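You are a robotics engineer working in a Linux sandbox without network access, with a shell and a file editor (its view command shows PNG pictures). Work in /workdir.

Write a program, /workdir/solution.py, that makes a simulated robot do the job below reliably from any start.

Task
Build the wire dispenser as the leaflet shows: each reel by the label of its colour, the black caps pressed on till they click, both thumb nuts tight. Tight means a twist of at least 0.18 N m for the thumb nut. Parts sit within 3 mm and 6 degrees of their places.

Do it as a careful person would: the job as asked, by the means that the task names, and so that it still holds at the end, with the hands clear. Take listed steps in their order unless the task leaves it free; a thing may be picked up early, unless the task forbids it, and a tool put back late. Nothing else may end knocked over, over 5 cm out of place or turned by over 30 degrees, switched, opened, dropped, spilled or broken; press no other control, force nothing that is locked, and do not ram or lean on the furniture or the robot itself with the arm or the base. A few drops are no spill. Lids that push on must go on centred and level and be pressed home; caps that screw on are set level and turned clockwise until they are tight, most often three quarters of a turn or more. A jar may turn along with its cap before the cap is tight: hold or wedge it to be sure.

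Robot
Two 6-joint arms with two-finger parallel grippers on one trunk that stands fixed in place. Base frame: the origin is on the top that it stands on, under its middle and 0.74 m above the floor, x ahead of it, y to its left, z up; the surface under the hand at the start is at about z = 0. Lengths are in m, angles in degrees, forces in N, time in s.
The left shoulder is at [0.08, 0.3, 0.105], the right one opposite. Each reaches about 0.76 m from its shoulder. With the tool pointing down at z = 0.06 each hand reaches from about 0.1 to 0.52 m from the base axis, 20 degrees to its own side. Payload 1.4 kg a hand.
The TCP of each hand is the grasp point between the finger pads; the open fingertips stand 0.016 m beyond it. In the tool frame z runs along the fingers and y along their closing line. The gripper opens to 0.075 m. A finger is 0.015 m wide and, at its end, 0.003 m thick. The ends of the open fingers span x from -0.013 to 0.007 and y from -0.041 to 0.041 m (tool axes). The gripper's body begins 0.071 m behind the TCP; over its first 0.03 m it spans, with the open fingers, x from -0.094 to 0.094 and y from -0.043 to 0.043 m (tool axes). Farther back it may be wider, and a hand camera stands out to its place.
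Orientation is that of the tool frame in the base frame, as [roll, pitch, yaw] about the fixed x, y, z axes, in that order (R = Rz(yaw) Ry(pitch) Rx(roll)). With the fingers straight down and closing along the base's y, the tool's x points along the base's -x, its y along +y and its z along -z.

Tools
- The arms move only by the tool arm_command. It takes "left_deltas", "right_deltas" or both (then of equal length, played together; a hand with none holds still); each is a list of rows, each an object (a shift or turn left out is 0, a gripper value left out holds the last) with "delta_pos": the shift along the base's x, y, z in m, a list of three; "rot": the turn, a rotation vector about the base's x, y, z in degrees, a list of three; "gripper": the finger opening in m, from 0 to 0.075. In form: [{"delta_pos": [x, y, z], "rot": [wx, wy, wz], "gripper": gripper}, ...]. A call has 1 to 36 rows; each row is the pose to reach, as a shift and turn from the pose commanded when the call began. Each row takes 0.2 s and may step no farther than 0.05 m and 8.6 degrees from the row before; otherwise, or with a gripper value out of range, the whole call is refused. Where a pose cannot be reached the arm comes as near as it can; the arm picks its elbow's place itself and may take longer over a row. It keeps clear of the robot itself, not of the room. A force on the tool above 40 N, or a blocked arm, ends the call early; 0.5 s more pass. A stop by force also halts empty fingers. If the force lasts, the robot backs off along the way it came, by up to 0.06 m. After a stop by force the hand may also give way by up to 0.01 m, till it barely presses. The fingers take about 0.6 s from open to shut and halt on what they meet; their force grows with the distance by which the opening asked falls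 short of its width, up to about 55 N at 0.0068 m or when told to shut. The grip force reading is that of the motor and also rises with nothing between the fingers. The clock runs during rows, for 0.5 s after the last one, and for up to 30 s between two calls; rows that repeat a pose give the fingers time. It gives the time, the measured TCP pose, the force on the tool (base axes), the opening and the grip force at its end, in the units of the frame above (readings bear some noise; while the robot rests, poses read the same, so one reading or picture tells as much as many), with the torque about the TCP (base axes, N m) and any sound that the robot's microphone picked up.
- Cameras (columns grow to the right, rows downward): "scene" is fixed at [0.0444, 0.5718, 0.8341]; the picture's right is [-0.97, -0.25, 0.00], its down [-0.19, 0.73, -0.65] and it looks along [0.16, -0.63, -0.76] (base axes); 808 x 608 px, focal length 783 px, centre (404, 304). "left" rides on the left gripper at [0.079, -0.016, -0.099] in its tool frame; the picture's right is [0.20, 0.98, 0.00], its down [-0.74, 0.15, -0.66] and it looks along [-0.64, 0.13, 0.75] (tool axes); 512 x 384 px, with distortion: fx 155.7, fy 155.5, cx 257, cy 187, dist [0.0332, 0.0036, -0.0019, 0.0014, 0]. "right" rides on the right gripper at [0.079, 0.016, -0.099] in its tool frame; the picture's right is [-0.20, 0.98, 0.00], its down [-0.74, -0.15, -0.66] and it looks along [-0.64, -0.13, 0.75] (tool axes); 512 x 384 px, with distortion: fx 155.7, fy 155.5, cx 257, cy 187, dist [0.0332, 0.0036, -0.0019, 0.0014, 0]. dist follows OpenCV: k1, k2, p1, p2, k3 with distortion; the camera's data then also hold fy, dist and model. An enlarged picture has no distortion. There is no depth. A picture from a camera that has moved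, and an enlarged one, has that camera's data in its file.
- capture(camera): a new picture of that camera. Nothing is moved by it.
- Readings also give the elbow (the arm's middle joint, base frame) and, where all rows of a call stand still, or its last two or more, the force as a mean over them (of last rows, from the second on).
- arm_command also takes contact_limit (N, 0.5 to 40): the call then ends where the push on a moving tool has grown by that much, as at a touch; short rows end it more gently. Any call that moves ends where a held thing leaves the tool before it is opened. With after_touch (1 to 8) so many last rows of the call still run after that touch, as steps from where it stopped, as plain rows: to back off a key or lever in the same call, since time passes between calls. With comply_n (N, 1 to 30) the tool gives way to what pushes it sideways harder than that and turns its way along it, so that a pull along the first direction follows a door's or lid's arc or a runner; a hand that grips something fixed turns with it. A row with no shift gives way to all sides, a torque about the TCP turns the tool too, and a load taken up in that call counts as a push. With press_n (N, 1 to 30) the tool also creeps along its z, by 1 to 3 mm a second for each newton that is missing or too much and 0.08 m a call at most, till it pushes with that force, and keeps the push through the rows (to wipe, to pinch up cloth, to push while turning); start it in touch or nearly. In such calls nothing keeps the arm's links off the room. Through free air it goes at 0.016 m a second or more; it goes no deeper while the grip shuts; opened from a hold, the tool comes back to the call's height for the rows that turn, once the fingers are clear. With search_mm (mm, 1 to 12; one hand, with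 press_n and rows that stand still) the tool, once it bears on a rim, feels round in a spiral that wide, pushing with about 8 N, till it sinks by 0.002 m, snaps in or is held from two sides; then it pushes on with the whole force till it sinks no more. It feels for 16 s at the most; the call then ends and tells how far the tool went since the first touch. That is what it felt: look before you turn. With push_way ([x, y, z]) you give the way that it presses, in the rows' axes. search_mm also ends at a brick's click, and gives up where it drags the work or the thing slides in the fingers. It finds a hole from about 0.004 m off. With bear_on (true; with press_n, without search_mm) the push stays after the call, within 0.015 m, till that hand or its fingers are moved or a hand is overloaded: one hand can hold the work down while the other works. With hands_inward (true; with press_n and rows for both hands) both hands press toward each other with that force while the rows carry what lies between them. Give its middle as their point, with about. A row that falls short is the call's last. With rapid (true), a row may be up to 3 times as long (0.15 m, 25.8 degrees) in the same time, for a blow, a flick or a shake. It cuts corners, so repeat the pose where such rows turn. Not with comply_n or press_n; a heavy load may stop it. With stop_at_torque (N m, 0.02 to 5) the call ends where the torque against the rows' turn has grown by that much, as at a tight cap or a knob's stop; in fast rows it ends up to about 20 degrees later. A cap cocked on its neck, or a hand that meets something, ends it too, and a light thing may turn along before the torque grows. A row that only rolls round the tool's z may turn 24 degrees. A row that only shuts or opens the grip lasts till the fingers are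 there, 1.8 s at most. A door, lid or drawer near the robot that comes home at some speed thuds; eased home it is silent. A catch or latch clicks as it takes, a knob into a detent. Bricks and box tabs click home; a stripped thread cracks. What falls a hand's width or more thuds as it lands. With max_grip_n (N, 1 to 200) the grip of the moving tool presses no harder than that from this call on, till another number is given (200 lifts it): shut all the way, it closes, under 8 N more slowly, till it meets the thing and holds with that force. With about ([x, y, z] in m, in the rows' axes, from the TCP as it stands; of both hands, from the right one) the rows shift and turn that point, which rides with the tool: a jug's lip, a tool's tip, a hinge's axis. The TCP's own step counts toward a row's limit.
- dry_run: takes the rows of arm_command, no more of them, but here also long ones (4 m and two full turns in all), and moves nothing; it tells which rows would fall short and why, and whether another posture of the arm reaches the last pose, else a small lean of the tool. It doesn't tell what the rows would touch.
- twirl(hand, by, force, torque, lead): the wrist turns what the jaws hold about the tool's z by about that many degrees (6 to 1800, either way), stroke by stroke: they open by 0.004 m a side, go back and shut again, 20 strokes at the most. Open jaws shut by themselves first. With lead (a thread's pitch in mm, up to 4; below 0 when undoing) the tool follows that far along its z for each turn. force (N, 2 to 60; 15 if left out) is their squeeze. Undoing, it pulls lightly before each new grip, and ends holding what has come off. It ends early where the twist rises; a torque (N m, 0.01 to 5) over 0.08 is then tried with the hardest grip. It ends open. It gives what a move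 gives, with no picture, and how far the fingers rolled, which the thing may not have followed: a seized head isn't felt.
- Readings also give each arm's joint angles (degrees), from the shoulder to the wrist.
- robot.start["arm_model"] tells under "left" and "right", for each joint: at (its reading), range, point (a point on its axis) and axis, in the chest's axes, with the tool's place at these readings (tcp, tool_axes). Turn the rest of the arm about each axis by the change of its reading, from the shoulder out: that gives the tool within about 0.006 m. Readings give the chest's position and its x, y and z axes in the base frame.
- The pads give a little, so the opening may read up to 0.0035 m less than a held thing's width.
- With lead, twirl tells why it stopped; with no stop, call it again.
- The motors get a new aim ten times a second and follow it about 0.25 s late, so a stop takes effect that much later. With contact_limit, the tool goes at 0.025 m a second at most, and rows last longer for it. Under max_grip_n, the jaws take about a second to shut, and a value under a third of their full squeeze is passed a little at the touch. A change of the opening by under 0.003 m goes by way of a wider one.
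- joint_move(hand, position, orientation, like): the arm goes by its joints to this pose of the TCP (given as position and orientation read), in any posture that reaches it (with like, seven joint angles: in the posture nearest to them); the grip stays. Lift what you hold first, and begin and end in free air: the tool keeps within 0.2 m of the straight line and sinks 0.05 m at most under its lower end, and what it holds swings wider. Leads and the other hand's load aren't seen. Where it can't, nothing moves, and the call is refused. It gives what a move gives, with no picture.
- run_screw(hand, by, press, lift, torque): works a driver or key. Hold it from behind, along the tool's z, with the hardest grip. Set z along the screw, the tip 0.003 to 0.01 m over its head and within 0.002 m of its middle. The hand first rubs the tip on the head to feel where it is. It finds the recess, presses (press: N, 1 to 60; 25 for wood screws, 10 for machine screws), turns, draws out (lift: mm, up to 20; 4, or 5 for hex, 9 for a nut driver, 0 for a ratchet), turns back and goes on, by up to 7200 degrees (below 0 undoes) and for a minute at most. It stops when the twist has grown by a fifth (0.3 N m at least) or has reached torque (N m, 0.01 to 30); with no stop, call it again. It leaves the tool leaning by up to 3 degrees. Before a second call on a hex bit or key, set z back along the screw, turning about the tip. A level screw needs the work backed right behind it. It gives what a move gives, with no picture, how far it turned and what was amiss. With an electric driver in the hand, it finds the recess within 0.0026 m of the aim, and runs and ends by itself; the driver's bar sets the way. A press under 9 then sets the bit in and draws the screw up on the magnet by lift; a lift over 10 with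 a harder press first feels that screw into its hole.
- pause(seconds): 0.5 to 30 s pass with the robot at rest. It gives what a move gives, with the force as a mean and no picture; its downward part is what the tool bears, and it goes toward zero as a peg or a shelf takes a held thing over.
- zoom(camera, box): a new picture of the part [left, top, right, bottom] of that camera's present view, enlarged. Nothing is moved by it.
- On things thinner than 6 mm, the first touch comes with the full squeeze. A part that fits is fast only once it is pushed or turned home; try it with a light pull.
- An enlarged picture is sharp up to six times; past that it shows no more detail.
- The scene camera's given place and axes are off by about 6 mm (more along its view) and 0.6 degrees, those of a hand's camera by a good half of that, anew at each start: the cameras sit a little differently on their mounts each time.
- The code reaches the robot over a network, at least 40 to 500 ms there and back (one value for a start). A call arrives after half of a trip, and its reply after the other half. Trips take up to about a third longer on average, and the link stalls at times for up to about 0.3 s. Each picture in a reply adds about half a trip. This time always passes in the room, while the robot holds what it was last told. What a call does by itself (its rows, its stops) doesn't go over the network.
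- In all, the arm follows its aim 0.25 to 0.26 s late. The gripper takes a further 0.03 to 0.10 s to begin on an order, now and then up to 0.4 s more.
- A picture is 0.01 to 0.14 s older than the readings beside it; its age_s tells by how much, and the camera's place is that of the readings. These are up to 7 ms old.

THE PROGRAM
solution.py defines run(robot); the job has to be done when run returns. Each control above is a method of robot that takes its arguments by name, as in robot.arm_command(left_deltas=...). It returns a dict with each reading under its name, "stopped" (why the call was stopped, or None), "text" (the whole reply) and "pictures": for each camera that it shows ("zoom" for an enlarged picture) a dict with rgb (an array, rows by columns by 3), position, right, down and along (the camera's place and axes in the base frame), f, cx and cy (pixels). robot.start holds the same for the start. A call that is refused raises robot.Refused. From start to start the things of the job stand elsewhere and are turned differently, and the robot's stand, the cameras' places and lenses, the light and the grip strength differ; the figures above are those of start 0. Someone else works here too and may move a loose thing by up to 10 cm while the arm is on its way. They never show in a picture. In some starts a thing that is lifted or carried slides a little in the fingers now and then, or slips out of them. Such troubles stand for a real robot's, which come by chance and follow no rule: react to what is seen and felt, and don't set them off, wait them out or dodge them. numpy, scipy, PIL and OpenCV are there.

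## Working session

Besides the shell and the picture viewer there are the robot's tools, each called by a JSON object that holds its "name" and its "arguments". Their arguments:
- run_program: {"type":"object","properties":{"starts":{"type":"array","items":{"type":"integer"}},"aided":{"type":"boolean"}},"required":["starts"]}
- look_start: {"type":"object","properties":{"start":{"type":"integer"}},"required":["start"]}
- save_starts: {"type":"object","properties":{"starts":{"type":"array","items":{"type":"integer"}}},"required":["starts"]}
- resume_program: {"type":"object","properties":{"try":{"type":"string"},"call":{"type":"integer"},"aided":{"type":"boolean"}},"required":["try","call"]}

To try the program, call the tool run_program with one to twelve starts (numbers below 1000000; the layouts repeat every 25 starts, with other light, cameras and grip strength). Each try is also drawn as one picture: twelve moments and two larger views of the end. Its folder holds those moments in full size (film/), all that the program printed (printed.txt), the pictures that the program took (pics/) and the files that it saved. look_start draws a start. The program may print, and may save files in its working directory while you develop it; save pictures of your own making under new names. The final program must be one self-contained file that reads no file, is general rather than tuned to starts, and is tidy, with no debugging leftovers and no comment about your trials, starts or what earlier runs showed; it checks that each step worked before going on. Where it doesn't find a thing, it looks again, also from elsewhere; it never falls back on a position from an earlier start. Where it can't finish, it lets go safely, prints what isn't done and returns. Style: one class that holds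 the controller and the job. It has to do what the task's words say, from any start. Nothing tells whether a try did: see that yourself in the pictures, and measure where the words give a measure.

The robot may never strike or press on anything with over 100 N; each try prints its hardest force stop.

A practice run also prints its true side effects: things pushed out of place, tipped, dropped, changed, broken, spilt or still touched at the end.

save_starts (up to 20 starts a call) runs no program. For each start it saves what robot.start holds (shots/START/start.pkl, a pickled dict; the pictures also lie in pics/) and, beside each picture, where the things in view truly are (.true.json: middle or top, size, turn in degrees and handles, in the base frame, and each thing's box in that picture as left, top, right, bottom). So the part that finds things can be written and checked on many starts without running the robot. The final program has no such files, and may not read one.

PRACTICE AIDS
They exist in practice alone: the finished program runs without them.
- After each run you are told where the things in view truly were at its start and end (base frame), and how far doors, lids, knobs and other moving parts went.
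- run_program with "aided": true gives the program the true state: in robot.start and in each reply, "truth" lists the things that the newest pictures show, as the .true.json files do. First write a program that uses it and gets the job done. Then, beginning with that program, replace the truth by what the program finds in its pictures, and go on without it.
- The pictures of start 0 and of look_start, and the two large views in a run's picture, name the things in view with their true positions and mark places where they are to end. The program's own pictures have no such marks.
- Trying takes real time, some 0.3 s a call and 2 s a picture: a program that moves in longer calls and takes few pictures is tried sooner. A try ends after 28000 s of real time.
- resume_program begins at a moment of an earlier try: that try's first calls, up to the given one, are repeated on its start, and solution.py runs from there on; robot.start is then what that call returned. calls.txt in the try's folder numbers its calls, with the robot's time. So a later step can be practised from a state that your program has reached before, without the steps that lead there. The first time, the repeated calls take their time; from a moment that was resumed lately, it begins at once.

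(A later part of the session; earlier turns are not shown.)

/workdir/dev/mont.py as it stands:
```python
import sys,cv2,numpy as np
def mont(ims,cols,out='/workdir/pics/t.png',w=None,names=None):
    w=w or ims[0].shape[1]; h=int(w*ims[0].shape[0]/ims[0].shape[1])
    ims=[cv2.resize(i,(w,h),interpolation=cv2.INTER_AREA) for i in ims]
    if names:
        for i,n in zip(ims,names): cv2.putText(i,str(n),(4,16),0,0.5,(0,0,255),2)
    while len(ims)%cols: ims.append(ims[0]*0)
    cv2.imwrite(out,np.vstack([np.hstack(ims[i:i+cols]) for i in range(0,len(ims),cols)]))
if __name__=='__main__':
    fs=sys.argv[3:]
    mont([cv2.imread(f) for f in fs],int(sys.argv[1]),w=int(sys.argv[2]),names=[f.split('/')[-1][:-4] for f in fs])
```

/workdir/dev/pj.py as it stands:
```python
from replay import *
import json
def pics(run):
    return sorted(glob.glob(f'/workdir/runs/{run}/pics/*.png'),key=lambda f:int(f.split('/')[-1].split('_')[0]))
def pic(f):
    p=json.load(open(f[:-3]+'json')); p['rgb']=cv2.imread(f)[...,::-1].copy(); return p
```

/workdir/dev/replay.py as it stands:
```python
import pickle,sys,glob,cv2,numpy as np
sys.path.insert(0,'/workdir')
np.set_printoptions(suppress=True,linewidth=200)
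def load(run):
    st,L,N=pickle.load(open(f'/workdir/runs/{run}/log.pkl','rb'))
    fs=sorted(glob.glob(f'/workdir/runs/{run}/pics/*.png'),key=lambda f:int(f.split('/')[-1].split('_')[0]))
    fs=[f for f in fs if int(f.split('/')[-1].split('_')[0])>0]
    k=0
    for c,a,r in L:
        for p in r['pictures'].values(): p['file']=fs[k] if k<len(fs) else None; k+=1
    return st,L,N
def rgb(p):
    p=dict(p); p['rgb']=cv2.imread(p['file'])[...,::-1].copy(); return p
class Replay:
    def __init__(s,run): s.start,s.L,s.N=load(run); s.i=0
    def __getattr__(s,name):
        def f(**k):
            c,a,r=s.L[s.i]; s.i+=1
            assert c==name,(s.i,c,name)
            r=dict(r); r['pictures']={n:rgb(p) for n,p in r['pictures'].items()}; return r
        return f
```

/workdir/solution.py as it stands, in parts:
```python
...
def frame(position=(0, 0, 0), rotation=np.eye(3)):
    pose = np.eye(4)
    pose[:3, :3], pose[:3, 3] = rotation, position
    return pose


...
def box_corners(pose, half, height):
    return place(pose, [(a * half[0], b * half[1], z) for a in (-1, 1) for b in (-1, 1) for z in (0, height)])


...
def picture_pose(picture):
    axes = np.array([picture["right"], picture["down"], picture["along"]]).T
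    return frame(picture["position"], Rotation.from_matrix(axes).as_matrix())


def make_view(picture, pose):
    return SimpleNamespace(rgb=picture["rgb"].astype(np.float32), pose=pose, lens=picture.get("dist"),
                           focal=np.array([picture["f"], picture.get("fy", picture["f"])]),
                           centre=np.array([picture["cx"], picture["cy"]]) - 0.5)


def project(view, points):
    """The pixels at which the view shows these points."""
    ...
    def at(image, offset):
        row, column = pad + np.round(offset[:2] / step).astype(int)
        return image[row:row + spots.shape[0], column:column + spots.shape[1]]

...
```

{"name": "run_program", "arguments": {"starts": [412,413,414,415,416,417,418,419,420,421,423,424]}}

```text
start 412: the program ran to its end; ended at 1444 s after 811 calls; force stops 0; side effects: none; picture: runs/032_start412/film.png
truly, at the start (base frame, m): felt washer middle [0.229, -0.126, 0.004], turned -164.0 degrees; blue wire reel middle [0.349, 0.161, 0.015], turned 130.0 degrees; nylon roller middle [0.281, -0.354, 0.007], turned -131.0 degrees; felt washer middle [0.209, 0.026, 0.004], turned 163.0 degrees; green wire reel middle [0.426, 0.33, 0.015], turned 157.0 degrees; nylon roller middle [0.278, -0.308, 0.007], turned -91.0 degrees; felt washer middle [0.614, 0.238, 0.004], turned -131.0 degrees; red wire reel middle [0.245, 0.18, 0.015], turned -41.0 degrees; nylon roller middle [0.468, -0.198, 0.007], turned 86.0 degrees; roller guard middle [0.47, -0.307, 0.015], turned -92.0 degrees; spindle cap middle [0.25, -0.182, 0.008], turned 125.0 degrees; spindle cap middle [0.347, -0.219, 0.008], turned 9.0 degrees; spindle cap middle [0.363, -0.264, 0.008], turned 89.0 degrees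; thumb nut middle [0.341, -0.328, 0.007], turned -36.0 degrees; thumb nut middle [0.384, -0.389, 0.007], turned 138.0 degrees; wooden rest middle [0.47, -0.307, 0.006], turned -92.0 degrees
truly, at the end (base frame, m): blue wire reel middle [0.423, 0.055, 0.041], turned 122.0 degrees; nylon roller middle [0.311, -0.059, 0.025], turned -57.0 degrees; green wire reel middle [0.423, -0.03, 0.041], turned 106.0 degrees; nylon roller middle [0.312, -0.001, 0.025], turned -9.0 degrees; red wire reel middle [0.423, -0.115, 0.041], turned -83.0 degrees; nylon roller middle [0.334, -0.03, 0.025], turned 87.0 degrees; roller guard middle [0.323, -0.03, 0.036], turned -90.0 degrees; spindle cap middle [0.423, 0.055, 0.065], turned 144.0 degrees; spindle cap middle [0.423, -0.115, 0.065], turned 35.0 degrees; spindle cap middle [0.423, -0.03, 0.065], turned 149.0 degrees; thumb nut middle [0.323, 0.032, 0.046], turned -140.0 degrees; thumb nut middle [0.323, -0.092, 0.046], turned -106.0 degrees; teal t-shirt middle [0.212, -0.689, 0.022]; red jig peg middle [0.305, 0.489, 0.027], turned 90.0 degrees; blue jig peg middle [0.305, 0.441, 0.027], turned 90.0 degrees; yellow jig peg middle [0.355, 0.489, 0.027], turned 90.0 degrees
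The wire dispenser is built.

start 413: the program ran to its end; ended at 1574 s after 794 calls; force stops 0; side effects: none; picture: runs/032_start413/film.png
truly, at the start (base frame, m): felt washer middle [0.134, 0.224, 0.004], turned 71.0 degrees; blue wire reel middle [0.351, 0.242, 0.015], turned -113.0 degrees; nylon roller middle [0.176, 0.025, 0.007], turned 73.0 degrees; felt washer middle [0.202, 0.152, 0.004], turned 131.0 degrees; green wire reel middle [0.595, 0.253, 0.015], turned -171.0 degrees; nylon roller middle [0.234, -0.139, 0.007], turned 70.0 degrees; felt washer middle [0.45, 0.267, 0.004], turned -163.0 degrees; red wire reel middle [0.281, 0.357, 0.015], turned 125.0 degrees; nylon roller middle [0.2, -0.086, 0.007], turned 29.0 degrees; roller guard middle [0.43, -0.258, 0.015], turned -98.0 degrees; spindle cap middle [0.249, -0.247, 0.008], turned -174.0 degrees; spindle cap middle [0.318, -0.188, 0.008], turned 122.0 degrees; spindle cap middle [0.37, -0.173, 0.008], turned -112.0 degrees; thumb nut middle [0.211, -0.197, 0.007], turned -64.0 degrees; thumb nut middle [0.333, -0.306, 0.007], turned -134.0 degrees; wooden rest middle [0.43, -0.258, 0.006], turned -98.0 degrees
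truly, at the end (base frame, m): blue wire reel middle [0.423, 0.105, 0.041], turned -129.0 degrees; nylon roller middle [0.311, 0.049, 0.025], turned 81.0 degrees; green wire reel middle [0.424, 0.02, 0.041], turned 141.0 degrees; nylon roller middle [0.311, -0.009, 0.025], turned 92.0 degrees; red wire reel middle [0.423, -0.065, 0.041], turned 36.0 degrees; nylon roller middle [0.334, 0.02, 0.025], turned 23.0 degrees; roller guard middle [0.322, 0.019, 0.036], turned -90.0 degrees; spindle cap middle [0.423, -0.065, 0.065], turned -142.0 degrees; spindle cap middle [0.423, 0.105, 0.065], turned 141.0 degrees; spindle cap middle [0.423, 0.02, 0.065], turned -95.0 degrees; thumb nut middle [0.323, 0.082, 0.046], turned 51.0 degrees; thumb nut middle [0.323, -0.042, 0.046], turned -29.0 degrees; teal t-shirt middle [0.212, -0.639, 0.022]; red jig peg middle [0.305, 0.539, 0.027], turned 90.0 degrees; blue jig peg middle [0.305, 0.491, 0.027], turned 90.0 degrees; yellow jig peg middle [0.355, 0.539, 0.027], turned 90.0 degrees
The wire dispenser is built.

start 414: the program ran to its end; ended at 1583 s after 748 calls; force stops 0; side effects: none; picture: runs/032_start414/film.png
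truly, at the start (base frame, m): felt washer middle [0.219, 0.016, 0.004], turned 180.0 degrees; blue wire reel middle [0.365, 0.169, 0.015], turned -105.0 degrees; felt washer middle [0.149, -0.194, 0.004], turned 83.0 degrees; green wire reel middle [0.467, 0.111, 0.015], turned 56.0 degrees; nylon roller middle [0.203, -0.285, 0.007], turned -99.0 degrees; felt washer middle [0.325, 0.086, 0.004], turned -174.0 degrees; red wire reel middle [0.3, 0.26, 0.015], turned 5.0 degrees; nylon roller middle [0.263, -0.445, 0.007], turned -178.0 degrees; roller guard middle [0.474, -0.384, 0.015], turned -89.0 degrees; spindle cap middle [0.205, -0.22, 0.008], turned -124.0 degrees; spindle cap middle [0.256, -0.33, 0.008], turned 115.0 degrees; spindle cap middle [0.416, -0.32, 0.008], turned -112.0 degrees; thumb nut middle [0.207, -0.334, 0.007], turned 180.0 degrees; thumb nut middle [0.318, -0.376, 0.007], turned 38.0 degrees; yellow jig peg middle [0.405, 0.341, 0.027], turned 90.0 degrees; yellow jig peg middle [0.355, 0.341, 0.027], turned 90.0 degrees
truly, at the end (base frame, m): blue wire reel middle [0.423, -0.045, 0.041], turned -141.0 degrees; nylon roller middle [0.311, -0.159, 0.025], turned 88.0 degrees; felt washer middle [0.423, -0.215, 0.022], turned 63.0 degrees; green wire reel middle [0.424, -0.13, 0.041], turned 35.0 degrees; nylon roller middle [0.311, -0.101, 0.025], turned 8.0 degrees; felt washer middle [0.423, -0.131, 0.022], turned 171.0 degrees; red wire reel middle [0.423, -0.215, 0.041], turned -46.0 degrees; nylon roller middle [0.335, -0.13, 0.025], turned -98.0 degrees; roller guard middle [0.322, -0.131, 0.036], turned 90.0 degrees; spindle cap middle [0.423, -0.215, 0.065], turned -110.0 degrees; spindle cap middle [0.423, -0.13,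 0.065], turned 147.0 degrees; spindle cap middle [0.423, -0.045, 0.065], turned -61.0 degrees; thumb nut middle [0.323, -0.192, 0.046], turned -59.0 degrees; thumb nut middle [0.323, -0.068, 0.046], turned 157.0 degrees; teal t-shirt middle [0.212, -0.789, 0.022]; red jig peg middle [0.305, 0.389, 0.027], turned 90.0 degrees
The wire dispenser is built.

start 415: the program ran to its end; ended at 1501 s after 693 calls; force stops 0; side effects: none; picture: runs/032_start415/film.png
truly, at the start (base frame, m): felt washer middle [0.194, -0.111, 0.004], turned -123.0 degrees; blue wire reel middle [0.489, 0.122, 0.015], turned 110.0 degrees; nylon roller middle [0.379, -0.428, 0.007], turned -107.0 degrees; felt washer middle [0.368, -0.076, 0.004], turned 25.0 degrees; green wire reel middle [0.468, -0.031, 0.015], turned -164.0 degrees; nylon roller middle [0.342, -0.539, 0.007], turned -88.0 degrees; felt washer middle [0.346, 0.022, 0.004], turned -110.0 degrees; red wire reel middle [0.099, 0.01, 0.015], turned -50.0 degrees; nylon roller middle [0.121, -0.606, 0.007], turned -45.0 degrees; roller guard middle [0.481, -0.581, 0.015], turned -99.0 degrees; spindle cap middle [0.222, -0.445, 0.008], turned 68.0 degrees; spindle cap middle [0.193, -0.363, 0.008], turned -36.0 degrees; spindle cap middle [0.327, -0.488, 0.008], turned 65.0 degrees; thumb nut middle [0.152, -0.531, 0.007], turned 44.0 degrees; thumb nut middle [0.477, -0.459, 0.007], turned 33.0 degrees; red jig peg middle [0.405, 0.239, 0.027], turned 90.0 degrees
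truly, at the end (base frame, m): felt washer middle [0.422, -0.195, 0.022], turned -133.0 degrees; blue wire reel middle [0.424, -0.195, 0.041], turned 81.0 degrees; nylon roller middle [0.311, -0.309, 0.025], turned 32.0 degrees; felt washer middle [0.422, -0.28, 0.022], turned -8.0 degrees; green wire reel middle [0.423, -0.28, 0.041], turned 166.0 degrees; nylon roller middle [0.312, -0.251, 0.025], turned -46.0 degrees; felt washer middle [0.422, -0.365, 0.022], turned -154.0 degrees; red wire reel middle [0.423, -0.364, 0.041], turned -38.0 degrees; nylon roller middle [0.334, -0.28, 0.025], turned 22.0 degrees; roller guard middle [0.323, -0.28, 0.036], turned 90.0 degrees; spindle cap middle [0.423, -0.195, 0.065], turned 125.0 degrees; spindle cap middle [0.423, -0.365, 0.065], turned 25.0 degrees; spindle cap middle [0.423, -0.28, 0.065], turned 103.0 degrees; thumb nut middle [0.323, -0.218, 0.046], turned -173.0 degrees; thumb nut middle [0.323, -0.342, 0.046], turned 85.0 degrees; teal t-shirt middle [0.212, -0.939, 0.022]
The wire dispenser is built.

start 416: the program ran to its end; ended at 1330 s after 721 calls; force stops 0; side effects: none; picture: runs/032_start416/film.png
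truly, at the start (base frame, m): felt washer middle [0.338, 0.173, 0.004], turned -90.0 degrees; blue wire reel middle [0.323, 0.055, 0.015], turned -83.0 degrees; nylon roller middle [0.257, -0.323, 0.007], turned 148.0 degrees; felt washer middle [0.248, -0.011, 0.004], turned -43.0 degrees; green wire reel middle [0.586, 0.135, 0.015], turned -98.0 degrees; nylon roller middle [0.265, -0.443, 0.007], turned 28.0 degrees; felt washer middle [0.169, -0.058, 0.004], turned 79.0 degrees; red wire reel middle [0.18, 0.104, 0.015], turned -25.0 degrees; nylon roller middle [0.335, -0.471, 0.007], turned -77.0 degrees; roller guard middle [0.48, -0.439, 0.015], turned -83.0 degrees; spindle cap middle [0.187, -0.347, 0.008], turned 104.0 degrees; spindle cap middle [0.35, -0.418, 0.008], turned 24.0 degrees; spindle cap middle [0.374, -0.376, 0.008], turned -93.0 degrees; thumb nut middle [0.31, -0.552, 0.007], turned -58.0 degrees; thumb nut middle [0.29, -0.378, 0.007], turned 113.0 degrees; yellow jig peg middle [0.405, 0.291, 0.027], turned 90.0 degrees
truly, at the end (base frame, m): blue wire reel middle [0.422, -0.095, 0.041], turned -108.0 degrees; nylon roller middle [0.312, -0.209, 0.025], turned 174.0 degrees; green wire reel middle [0.423, -0.18, 0.041], turned 99.0 degrees; nylon roller middle [0.334, -0.18, 0.025], turned 101.0 degrees; red wire reel middle [0.423, -0.265, 0.041], turned -95.0 degrees; nylon roller middle [0.311, -0.151, 0.025], turned -45.0 degrees; roller guard middle [0.324, -0.18, 0.036], turned 90.0 degrees; spindle cap middle [0.423, -0.265, 0.065], turned 159.0 degrees; spindle cap middle [0.423, -0.18, 0.065], turned 65.0 degrees; spindle cap middle [0.423, -0.095, 0.065], turned -50.0 degrees; thumb nut middle [0.323, -0.242, 0.046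], turned 73.0 degrees; thumb nut middle [0.323, -0.118, 0.046], turned -134.0 degrees; teal t-shirt middle [0.212, -0.839, 0.022]; peg holder middle [0.355, 0.705, 0.011], turned -90.0 degrees
The wire dispenser is built.

start 417: the program ran to its end; ended at 1783 s after 836 calls; force stops 0; side effects: none; picture: runs/032_start417/film.png
truly, at the start (base frame, m): felt washer middle [0.275, -0.37, 0.004], turned -24.0 degrees; blue wire reel middle [0.211, 0.16, 0.015], turned -72.0 degrees; nylon roller middle [0.47, -0.342, 0.007], turned -13.0 degrees; felt washer middle [0.221, -0.015, 0.004], turned -1.0 degrees; green wire reel middle [0.472, 0.149, 0.015], turned -134.0 degrees; nylon roller middle [0.491, -0.078, 0.007], turned 19.0 degrees; felt washer middle [0.409, 0.041, 0.004], turned -102.0 degrees; red wire reel middle [0.299, 0.133, 0.015], turned -161.0 degrees; nylon roller middle [0.195, -0.404, 0.007], turned 164.0 degrees; roller guard middle [0.461, -0.465, 0.015], turned -87.0 degrees; spindle cap middle [0.288, -0.424, 0.008], turned -161.0 degrees; spindle cap middle [0.36, -0.379, 0.008], turned 68.0 degrees; spindle cap middle [0.406, -0.346, 0.008], turned 131.0 degrees; thumb nut middle [0.354, -0.479, 0.007], turned -132.0 degrees; yellow jig peg middle [0.405, 0.291, 0.027], turned 90.0 degrees; red jig peg middle [0.405, 0.339, 0.027], turned 90.0 degrees
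truly, at the end (base frame, m): blue wire reel middle [0.423, -0.095, 0.041], turned -117.0 degrees; nylon roller middle [0.311, -0.151, 0.025], turned 97.0 degrees; felt washer middle [0.424, -0.094, 0.022], turned -18.0 degrees; green wire reel middle [0.424, -0.18, 0.041], turned -157.0 degrees; nylon roller middle [0.312, -0.209, 0.025], turned 87.0 degrees; felt washer middle [0.423, -0.265, 0.022], turned -140.0 degrees; red wire reel middle [0.423, -0.265, 0.041], turned 142.0 degrees; nylon roller middle [0.334, -0.18, 0.025], turned -119.0 degrees; roller guard middle [0.323, -0.181, 0.036], turned 90.0 degrees; spindle cap middle [0.423, -0.18, 0.065], turned -115.0 degrees; spindle cap middle [0.423, -0.095, 0.065], turned 111.0 degrees; spindle cap middle [0.423, -0.265, 0.065], turned 130.0 degrees; thumb nut middle [0.323, -0.118, 0.046], turned -3.0 degrees; thumb nut middle [0.323, -0.242, 0.046], turned -4.0 degrees; teal t-shirt middle [0.212, -0.839, 0.022]
The wire dispenser is built.

start 418: the program ran to its end; ended at 1287 s after 731 calls; force stops 0; side effects: none; picture: runs/032_start418/film.png
truly, at the start (base frame, m): felt washer middle [0.234, -0.342, 0.004], turned 20.0 degrees; blue wire reel middle [0.304, 0.044, 0.015], turned 5.0 degrees; nylon roller middle [0.339, -0.401, 0.007], turned -122.0 degrees; felt washer middle [0.125, -0.106, 0.004], turned -25.0 degrees; green wire reel middle [0.451, -0.002, 0.015], turned -149.0 degrees; nylon roller middle [0.283, -0.43, 0.007], turned 142.0 degrees; felt washer middle [0.218, -0.096, 0.004], turned -99.0 degrees; red wire reel middle [0.151, 0.066, 0.015], turned -113.0 degrees; nylon roller middle [0.207, -0.166, 0.007], turned -50.0 degrees; roller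 guard middle [0.47, -0.456, 0.015], turned -90.0 degrees; spindle cap middle [0.29, -0.366, 0.008], turned -23.0 degrees; spindle cap middle [0.401, -0.344, 0.008], turned -169.0 degrees; thumb nut middle [0.216, -0.489, 0.007], turned -156.0 degrees; thumb nut middle [0.369, -0.53, 0.007], turned 132.0 degrees; yellow jig peg middle [0.405, 0.291, 0.027], turned 90.0 degrees; red jig peg middle [0.405, 0.339, 0.027], turned 90.0 degrees
truly, at the end (base frame, m): felt washer middle [0.423, -0.264, 0.022], turned 38.0 degrees; blue wire reel middle [0.423, -0.095, 0.041], turned -21.0 degrees; nylon roller middle [0.311, -0.209, 0.025], turned -83.0 degrees; green wire reel middle [0.423, -0.18, 0.041], turned 177.0 degrees; nylon roller middle [0.334, -0.18, 0.025], turned -168.0 degrees; felt washer middle [0.423, -0.095, 0.022], turned -105.0 degrees; red wire reel middle [0.424, -0.265, 0.041], turned 161.0 degrees; nylon roller middle [0.311, -0.151, 0.025], turned -93.0 degrees; roller guard middle [0.323, -0.18, 0.036], turned 90.0 degrees; spindle cap middle [0.423, -0.18, 0.065], turned 18.0 degrees; spindle cap middle [0.423, -0.095, 0.065], turned 52.0 degrees; spindle cap middle [0.423, -0.265, 0.065], turned -127.0 degrees; thumb nut middle [0.323, -0.118, 0.046], turned -13.0 degrees; thumb nut middle [0.323, -0.242, 0.046], turned -119.0 degrees; teal t-shirt middle [0.212, -0.839, 0.022]; peg holder middle [0.355, 0.705, 0.011], turned -90.0 degrees
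The wire dispenser is built.

start 419: the program ran to its end; ended at 1740 s after 777 calls; force stops 0; side effects: none; picture: runs/032_start419/film.png
truly, at the start (base frame, m): felt washer middle [0.212, -0.164, 0.004], turned 136.0 degrees; blue wire reel middle [0.406, 0.316, 0.015], turned -81.0 degrees; nylon roller middle [0.129, -0.071, 0.007], turned -84.0 degrees; felt washer middle [0.16, 0.182, 0.004], turned -141.0 degrees; green wire reel middle [0.435, 0.138, 0.015], turned -138.0 degrees; nylon roller middle [0.552, -0.376, 0.007], turned -145.0 degrees; felt washer middle [0.177, 0.066, 0.004], turned -180.0 degrees; red wire reel middle [0.26, 0.202, 0.015], turned 7.0 degrees; nylon roller middle [0.501, -0.135, 0.007], turned -100.0 degrees; roller guard middle [0.463, -0.378, 0.015], turned -89.0 degrees; spindle cap middle [0.123, -0.165, 0.008], turned 162.0 degrees; spindle cap middle [0.273, -0.3, 0.008], turned 48.0 degrees; spindle cap middle [0.329, -0.247, 0.008], turned 54.0 degrees; thumb nut middle [0.295, -0.388, 0.007], turned -105.0 degrees; thumb nut middle [0.348, -0.327, 0.007], turned 13.0 degrees; yellow jig peg middle [0.405, 0.391, 0.027], turned 90.0 degrees
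truly, at the end (base frame, m): blue wire reel middle [0.423, 0.005, 0.041], turned -140.0 degrees; nylon roller middle [0.334, -0.08, 0.025], turned -58.0 degrees; felt washer middle [0.424, -0.164, 0.022], turned -140.0 degrees; green wire reel middle [0.423, -0.08, 0.041], turned -177.0 degrees; nylon roller middle [0.312, -0.051, 0.025], turned -50.0 degrees; red wire reel middle [0.423, -0.165, 0.041], turned -43.0 degrees; nylon roller middle [0.312, -0.109, 0.025], turned -84.0 degrees; roller guard middle [0.324, -0.079, 0.036], turned 90.0 degrees; spindle cap middle [0.423, -0.08, 0.065], turned 168.0 degrees; spindle cap middle [0.423, 0.005, 0.065], turned 104.0 degrees; spindle cap middle [0.423, -0.165, 0.065], turned 46.0 degrees; thumb nut middle [0.323, -0.018, 0.046], turned 28.0 degrees; thumb nut middle [0.323, -0.142, 0.046], turned 116.0 degrees; teal t-shirt middle [0.212, -0.739, 0.022]; red jig peg middle [0.305, 0.439, 0.027], turned 90.0 degrees; blue jig peg middle [0.305, 0.391, 0.027], turned 90.0 degrees
The wire dispenser is built.

start 420: the program ran to its end; ended at 1517 s after 780 calls; force stops 0; side effects: none; picture: runs/032_start420/film.png
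truly, at the start (base frame, m): felt washer middle [0.243, 0.133, 0.004], turned -83.0 degrees; blue wire reel middle [0.418, 0.168, 0.015], turned -171.0 degrees; nylon roller middle [0.338, -0.462, 0.007], turned 173.0 degrees; felt washer middle [0.231, 0.281, 0.004], turned -64.0 degrees; green wire reel middle [0.523, 0.229, 0.015], turned 72.0 degrees; nylon roller middle [0.182, -0.141, 0.007], turned 65.0 degrees; felt washer middle [0.175, -0.052, 0.004], turned -13.0 degrees; red wire reel middle [0.33, 0.111, 0.015], turned -34.0 degrees; nylon roller middle [0.323, -0.296, 0.007], turned 156.0 degrees; roller guard middle [0.457, -0.361, 0.015], turned -89.0 degrees; spindle cap middle [0.263, -0.262, 0.008], turned -132.0 degrees; spindle cap middle [0.24, -0.208, 0.008], turned 114.0 degrees; spindle cap middle [0.392, -0.292, 0.008], turned -76.0 degrees; thumb nut middle [0.135, -0.247, 0.007], turned 153.0 degrees; thumb nut middle [0.256, -0.405, 0.007], turned -74.0 degrees; yellow jig peg middle [0.405, 0.391, 0.027], turned 90.0 degrees
truly, at the end (base frame, m): blue wire reel middle [0.423, 0.005, 0.041], turned 154.0 degrees; nylon roller middle [0.312, -0.109, 0.025], turned -28.0 degrees; felt washer middle [0.424, -0.164, 0.022], turned -96.0 degrees; green wire reel middle [0.423, -0.08, 0.041], turned -25.0 degrees; red wire reel middle [0.423, -0.165, 0.041], turned -71.0 degrees; nylon roller middle [0.312, -0.051, 0.025], turned -113.0 degrees; roller guard middle [0.324, -0.08, 0.036], turned 90.0 degrees; spindle cap middle [0.423, -0.08, 0.065], turned -114.0 degrees; spindle cap middle [0.423, 0.005, 0.065], turned 156.0 degrees; spindle cap middle [0.423, -0.165, 0.065], turned -41.0 degrees; thumb nut middle [0.323, -0.142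, 0.046], turned 162.0 degrees; thumb nut middle [0.323, -0.018, 0.046], turned 71.0 degrees; teal t-shirt middle [0.212, -0.739, 0.022]
The wire dispenser is built.

start 421: the program ran to its end; ended at 1529 s after 782 calls; force stops 0; side effects: none; picture: runs/032_start421/film.png
truly, at the start (base frame, m): felt washer middle [0.338, 0.292, 0.004], turned 40.0 degrees; blue wire reel middle [0.286, 0.412, 0.015], turned 167.0 degrees; nylon roller middle [0.6, -0.27, 0.007], turned -102.0 degrees; felt washer middle [0.359, 0.218, 0.004], turned 104.0 degrees; green wire reel middle [0.409, 0.392, 0.015], turned 158.0 degrees; nylon roller middle [0.208, -0.062, 0.007], turned -45.0 degrees; felt washer middle [0.476, 0.247, 0.004], turned -79.0 degrees; red wire reel middle [0.254, 0.209, 0.015], turned 9.0 degrees; nylon roller middle [0.315, -0.311, 0.007], turned 138.0 degrees; roller guard middle [0.455, -0.222, 0.015], turned -86.0 degrees; spindle cap middle [0.257, -0.126, 0.008], turned 1.0 degrees; spindle cap middle [0.391, -0.231, 0.008], turned -104.0 degrees; spindle cap middle [0.333, -0.149, 0.008], turned 80.0 degrees; thumb nut middle [0.198, -0.286, 0.007], turned -145.0 degrees; thumb nut middle [0.439, -0.341, 0.007], turned -141.0 degrees; wooden rest middle [0.455, -0.222, 0.006], turned -86.0 degrees
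truly, at the end (base frame, m): blue wire reel middle [0.423, 0.105, 0.041], turned 98.0 degrees; nylon roller middle [0.312, -0.009, 0.025], turned -57.0 degrees; green wire reel middle [0.423, 0.02, 0.041], turned 76.0 degrees; nylon roller middle [0.335, 0.02, 0.025], turned -55.0 degrees; red wire reel middle [0.423, -0.065, 0.041], turned -25.0 degrees; nylon roller middle [0.311, 0.049, 0.025], turned -133.0 degrees; roller guard middle [0.323, 0.021, 0.036], turned -90.0 degrees; spindle cap middle [0.423, 0.02, 0.065], turned 58.0 degrees; spindle cap middle [0.423, -0.065, 0.065], turned -69.0 degrees; spindle cap middle [0.423, 0.105, 0.065], turned 96.0 degrees; thumb nut middle [0.323, -0.042, 0.046], turned -16.0 degrees; thumb nut middle [0.323, 0.082, 0.046], turned 44.0 degrees; teal t-shirt middle [0.212, -0.639, 0.022]; red jig peg middle [0.305, 0.539, 0.027], turned 90.0 degrees; blue jig peg middle [0.305, 0.491, 0.027], turned 90.0 degrees; yellow jig peg middle [0.355, 0.539, 0.027], turned 90.0 degrees
The wire dispenser is built.

start 423: the program ran to its end; ended at 1665 s after 927 calls; force stops 0; side effects: none; picture: runs/032_start423/film.png
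truly, at the start (base frame, m): felt washer middle [0.15, 0.213, 0.004], turned -155.0 degrees; blue wire reel middle [0.39, 0.256, 0.015], turned -91.0 degrees; nylon roller middle [0.35, -0.245, 0.007], turned 172.0 degrees; felt washer middle [0.175, 0.03, 0.004], turned 165.0 degrees; green wire reel middle [0.618, 0.277, 0.015], turned -120.0 degrees; nylon roller middle [0.272, -0.329, 0.007], turned 50.0 degrees; felt washer middle [0.297, 0.26, 0.004], turned -175.0 degrees; red wire reel middle [0.373, 0.364, 0.015], turned 75.0 degrees; nylon roller middle [0.414, -0.312, 0.007], turned -1.0 degrees; roller guard middle [0.47, -0.235, 0.015], turned -90.0 degrees; spindle cap middle [0.205, -0.122, 0.008], turned -178.0 degrees; spindle cap middle [0.234, -0.162, 0.008], turned 97.0 degrees; spindle cap middle [0.402, -0.181, 0.008], turned -179.0 degrees; thumb nut middle [0.272, -0.213, 0.007], turned 108.0 degrees; thumb nut middle [0.353, -0.299, 0.007], turned -149.0 degrees; wooden rest middle [0.47, -0.235, 0.006], turned -90.0 degrees
truly, at the end (base frame, m): blue wire reel middle [0.423, 0.105, 0.041], turned -111.0 degrees; nylon roller middle [0.311, 0.049, 0.025], turned -101.0 degrees; green wire reel middle [0.423, 0.02, 0.041], turned 145.0 degrees; nylon roller middle [0.334, 0.02, 0.025], turned 107.0 degrees; red wire reel middle [0.423, -0.066, 0.041], turned 7.0 degrees; nylon roller middle [0.311, -0.009, 0.025], turned 49.0 degrees; roller guard middle [0.323, 0.019, 0.036], turned -90.0 degrees; spindle cap middle [0.423, 0.105, 0.065], turned -164.0 degrees; spindle cap middle [0.423, 0.02, 0.065], turned 146.0 degrees; spindle cap middle [0.423, -0.065, 0.065], turned -165.0 degrees; thumb nut middle [0.323, -0.042, 0.046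], turned -162.0 degrees; thumb nut middle [0.323, 0.082, 0.046], turned 82.0 degrees; teal t-shirt middle [0.212, -0.639, 0.022]; red jig peg middle [0.305, 0.539, 0.027], turned 90.0 degrees; blue jig peg middle [0.305, 0.491, 0.027], turned 90.0 degrees; yellow jig peg middle [0.355, 0.539, 0.027], turned 90.0 degrees
The wire dispenser is built.

start 424: the program ran to its end; ended at 1653 s after 889 calls; force stops 0; side effects: none; picture: runs/032_start424/film.png
truly, at the start (base frame, m): felt washer middle [0.141, -0.228, 0.004], turned -88.0 degrees; blue wire reel middle [0.337, 0.087, 0.015], turned -85.0 degrees; nylon roller middle [0.187, -0.577, 0.007], turned -54.0 degrees; felt washer middle [0.477, 0.068, 0.004], turned 40.0 degrees; green wire reel middle [0.418, -0.036, 0.015], turned -18.0 degrees; nylon roller middle [0.546, -0.545, 0.007], turned 37.0 degrees; felt washer middle [0.205, -0.055, 0.004], turned 141.0 degrees; red wire reel middle [0.134, 0.033, 0.015], turned -91.0 degrees; nylon roller middle [0.195, -0.379, 0.007], turned -111.0 degrees; roller guard middle [0.477, -0.574, 0.015], turned -93.0 degrees; spindle cap middle [0.29, -0.462, 0.008], turned 106.0 degrees; spindle cap middle [0.234, -0.453, 0.008], turned -114.0 degrees; spindle cap middle [0.458, -0.453, 0.008], turned -74.0 degrees; thumb nut middle [0.103, -0.571, 0.007], turned 107.0 degrees; thumb nut middle [0.362, -0.642, 0.007], turned -53.0 degrees; red jig peg middle [0.405, 0.239, 0.027], turned 90.0 degrees
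truly, at the end (base frame, m): felt washer middle [0.422, -0.28, 0.022], turned -112.0 degrees; blue wire reel middle [0.423, -0.195, 0.041], turned -124.0 degrees; nylon roller middle [0.334, -0.28, 0.025], turned 14.0 degrees; felt washer middle [0.422, -0.365, 0.022], turned -41.0 degrees; green wire reel middle [0.422, -0.28, 0.041], turned -52.0 degrees; nylon roller middle [0.312, -0.309, 0.025], turned 45.0 degrees; felt washer middle [0.422, -0.195, 0.022], turned 83.0 degrees; red wire reel middle [0.423, -0.365, 0.041], turned 179.0 degrees; nylon roller middle [0.311, -0.251, 0.025], turned -116.0 degrees; roller guard middle [0.324, -0.28, 0.036], turned 90.0 degrees; spindle cap middle [0.423, -0.28, 0.065], turned 144.0 degrees; spindle cap middle [0.423, -0.195, 0.065], turned -58.0 degrees; spindle cap middle [0.423, -0.365, 0.065], turned -64.0 degrees; thumb nut middle [0.323, -0.342, 0.046], turned -121.0 degrees; thumb nut middle [0.323, -0.218, 0.046], turned 75.0 degrees; teal t-shirt middle [0.212, -0.939, 0.022]
The wire dispenser is built.
```

```bash
cd /workdir; cmp solution.py dev/sol032.py && cmp solution.py runs/032_start412/solution.py && echo same; ls runs/032_start412/film; sed -n '700,712p' runs/032_start412/calls.txt; for s in 412 413 414 415 416 417 418 419 420 421 423 424; do echo $s $(cat runs/032_start$s/printed.txt); done
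```

```text
same
00_0s.png
01_33s.png
02_94s.png
03_142s.png
04_225s.png
05_320s.png
06_510s.png
07_696s.png
08_867s.png
09_1016s.png
10_1265s.png
11_1444s.png
700 1136.9 s arm_command
701 1138.5 s arm_command
702 1139.8 s arm_command
703 1141.8 s arm_command
704 1148.8 s arm_command
705 1148.8 s zoom
706 1148.9 s zoom
707 1149.0 s capture
708 1151.5 s arm_command
709 1153.8 s arm_command
710 1156.2 s arm_command
711 1156.2 s zoom
712 1156.3 s zoom
412 The wire dispenser is built.
413 The wire dispenser is built.
414 The wire dispenser is built.
415 The wire dispenser is built.
416 The wire dispenser is built.
417 The wire dispenser is built.
418 The wire dispenser is built.
419 The wire dispenser is built.
420 The wire dispenser is built.
421 The wire dispenser is built.
423 The wire dispenser is built.
424 The wire dispenser is built.
```

```bash
cd /workdir/dev; cat > t203.py <<'E'
from pj import *
import solution as S
from mont import mont
ys={412:-.03,413:.02,414:-.13,415:-.28,416:-.18,417:-.18,418:-.18,419:-.08,420:-.08,421:.02,423:.02,424:-.28}
ims=[]
for s,y in ys.items():
    f=sorted(glob.glob(f'/workdir/runs/032_start{s}/film/*.png'))[-1]; im=cv2.imread(f)
    p=pic([g for g in pics(f'032_start{s}') if 'scene' in g][0]); v=S.make_view(p,S.picture_pose(p))
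    k=im.shape[1]/p['rgb'].shape[1]
    px=S.project(v,S.box_corners(S.frame((.375,y,0)),(.13,.16),.07))*k
    c=px.mean(0); h=max(np.ptp(px[:,0])/4,np.ptp(px[:,1])/3)
    print(s,im.shape,p['rgb'].shape)
    ims.append(cv2.getRectSubPix(im,(int(4*h),int(3*h)),tuple(map(float,c))))
    # count scene surveys (runs of >=15 zooms in a row)
    L=[l.split() for l in open(f'/workdir/runs/032_start{s}/calls.txt')]
    n=0; at=[]
    for l in L:
        n=n+1 if l[3]=='zoom' else 0
        if n==15: at.append(l[1])
    print('   surveys at',at)
mont(ims,4,out='/workdir/pics/end032.png',w=480,names=list(ys))
E
python3 t203.py
```

```text
412 (400, 640, 3) (608, 808, 3)
   surveys at ['96.9', '798.0']
413 (400, 640, 3) (608, 808, 3)
   surveys at ['109.6']
414 (400, 640, 3) (608, 808, 3)
   surveys at ['119.4']
415 (400, 640, 3) (608, 808, 3)
   surveys at ['120.1']
416 (400, 640, 3) (608, 808, 3)
   surveys at ['100.2']
417 (400, 640, 3) (608, 808, 3)
   surveys at ['128.6', '1328.7']
418 (400, 640, 3) (608, 808, 3)
   surveys at ['97.5']
419 (400, 640, 3) (608, 808, 3)
   surveys at ['134.4']
420 (400, 640, 3) (608, 808, 3)
   surveys at ['107.5', '812.6']
421 (400, 640, 3) (608, 808, 3)
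   surveys at ['107.8']
423 (400, 640, 3) (608, 808, 3)
   surveys at ['104.3', '214.8', '991.6']
424 (400, 640, 3) (608, 808, 3)
   surveys at ['97.1', '1108.2']
```

View /workdir/pics/end032.png

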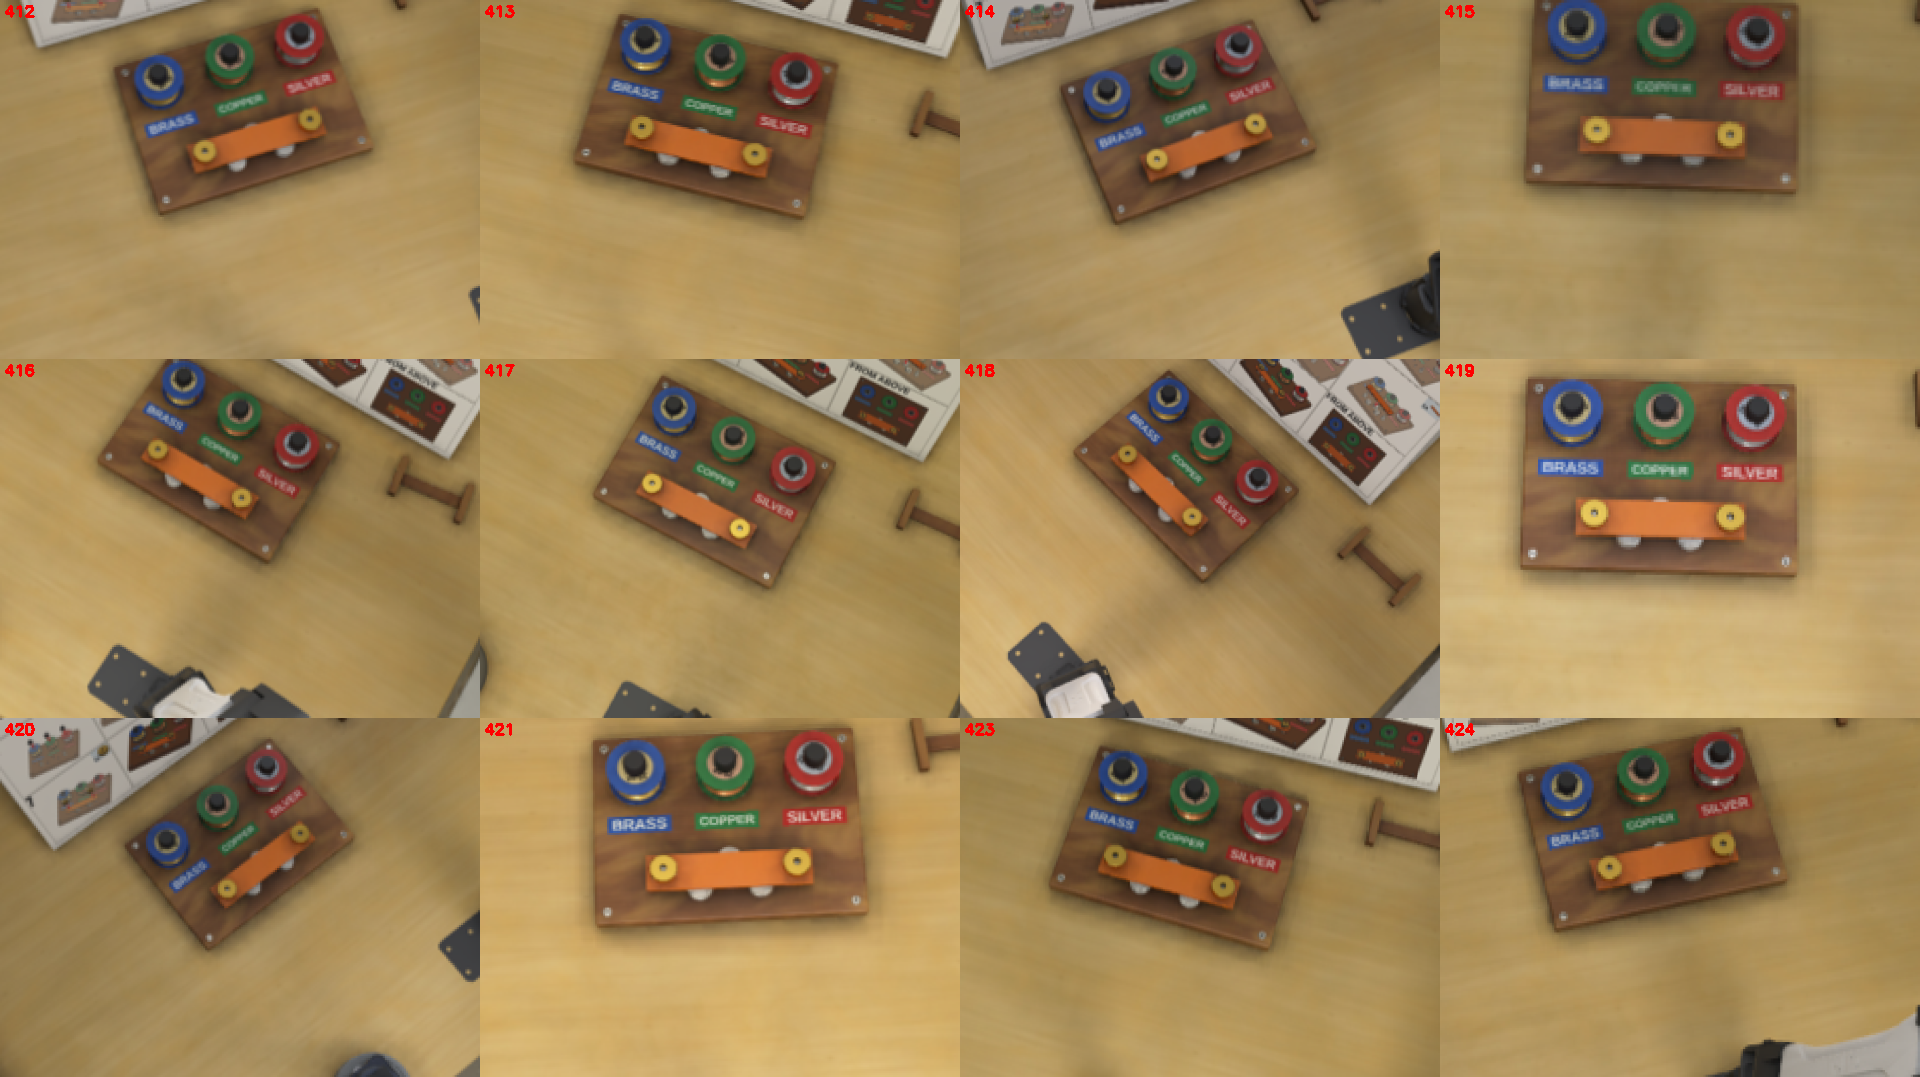

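```bash
cd /workdir/dev; cat > t204.py <<'E'
from pj import *
from mont import mont
ims=[];names=[]
for s in (412,417,420,423,424):
    L=[l.split() for l in open(f'/workdir/runs/032_start{s}/calls.txt')]
    by={int(f.split('/')[-1].split('_')[0]):f for f in pics(f'032_start{s}')}
    n=0;k=0;first=True
    for i,l in enumerate(L):
        k+=l[3] in('zoom','capture'); n=n+1 if l[3]=='zoom' else 0
        if n==15:
            if not first:
                print(s,l[1],k,' '.join(x[3][0] for x in L[i-34:i-12]),len(by))
                for j in (k-22,k-21,k-19,k-16,k-15):
                    ims.append(cv2.imread(by[j])); names.append(f'{s}:{j}')
            first=False
mont(ims,5,out='/workdir/pics/slips032.png',w=360,names=names)
E
python3 t204.py
```

```text
412 798.0 317 z a z a a a a a a a a z c z a z c z a a z z 373Traceback (most recent call last):
  File "/workdir/dev/t204.py", line 14, in <module>
    ims.append(cv2.imread(by[j])); names.append(f'{s}:{j}')
                          ~~^^^
KeyError: 298
```

View /workdir/pics/slips032.png

```text
The path /workdir/pics/slips032.png does not exist. Please provide a valid path.
```

```bash
cd /workdir/dev; cat > t204.py <<'E'
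from pj import *
from mont import mont
ims=[];names=[]
for s in (412,417,420,423,424):
    L=[l.split() for l in open(f'/workdir/runs/032_start{s}/calls.txt')]
    by={int(f.split('/')[-1].split('_')[0]):f for f in pics(f'032_start{s}')}
    n=0;first=True
    for i,l in enumerate(L):
        n=n+1 if l[3]=='zoom' else 0
        if n==15:
            if not first:
                before=[j for j in sorted(by) if j<=int(l[0])-15]
                print(s,l[1],' '.join(x[3][0] for x in L[i-34:i-14]),before[-8:])
                for j in (before[-8],before[-7],before[-5],before[-2],before[-1]):
                    ims.append(cv2.imread(by[j])); names.append(f'{s}:{j}')
            first=False
mont(ims,5,out='/workdir/pics/slips032.png',w=360,names=names)
E
python3 t204.py
```

```text
412 798.0 z a z a a a a a a a a z c z a z c z a a [538, 539, 542, 543, 544, 546, 547, 549]
417 1328.7 a a a a a a a a a a a a a a a z c z a a [624, 625, 626, 628, 629, 630, 631, 632]
420 812.6 z c a a z c z a c z a z a a a a a a a a [496, 497, 501, 502, 503, 506, 507, 508]
423 214.8 a z a a a a a a a a a z c z a z c z a a [126, 129, 130, 131, 134, 135, 136, 139]
423 991.6 a c z a z a a a a a a a z c z a z c z a [638, 646, 647, 648, 652, 653, 654, 657]
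424 1108.2 a a a a a a a a a a a a a a a z c z a a [629, 630, 631, 634, 635, 636, 637, 638]
```

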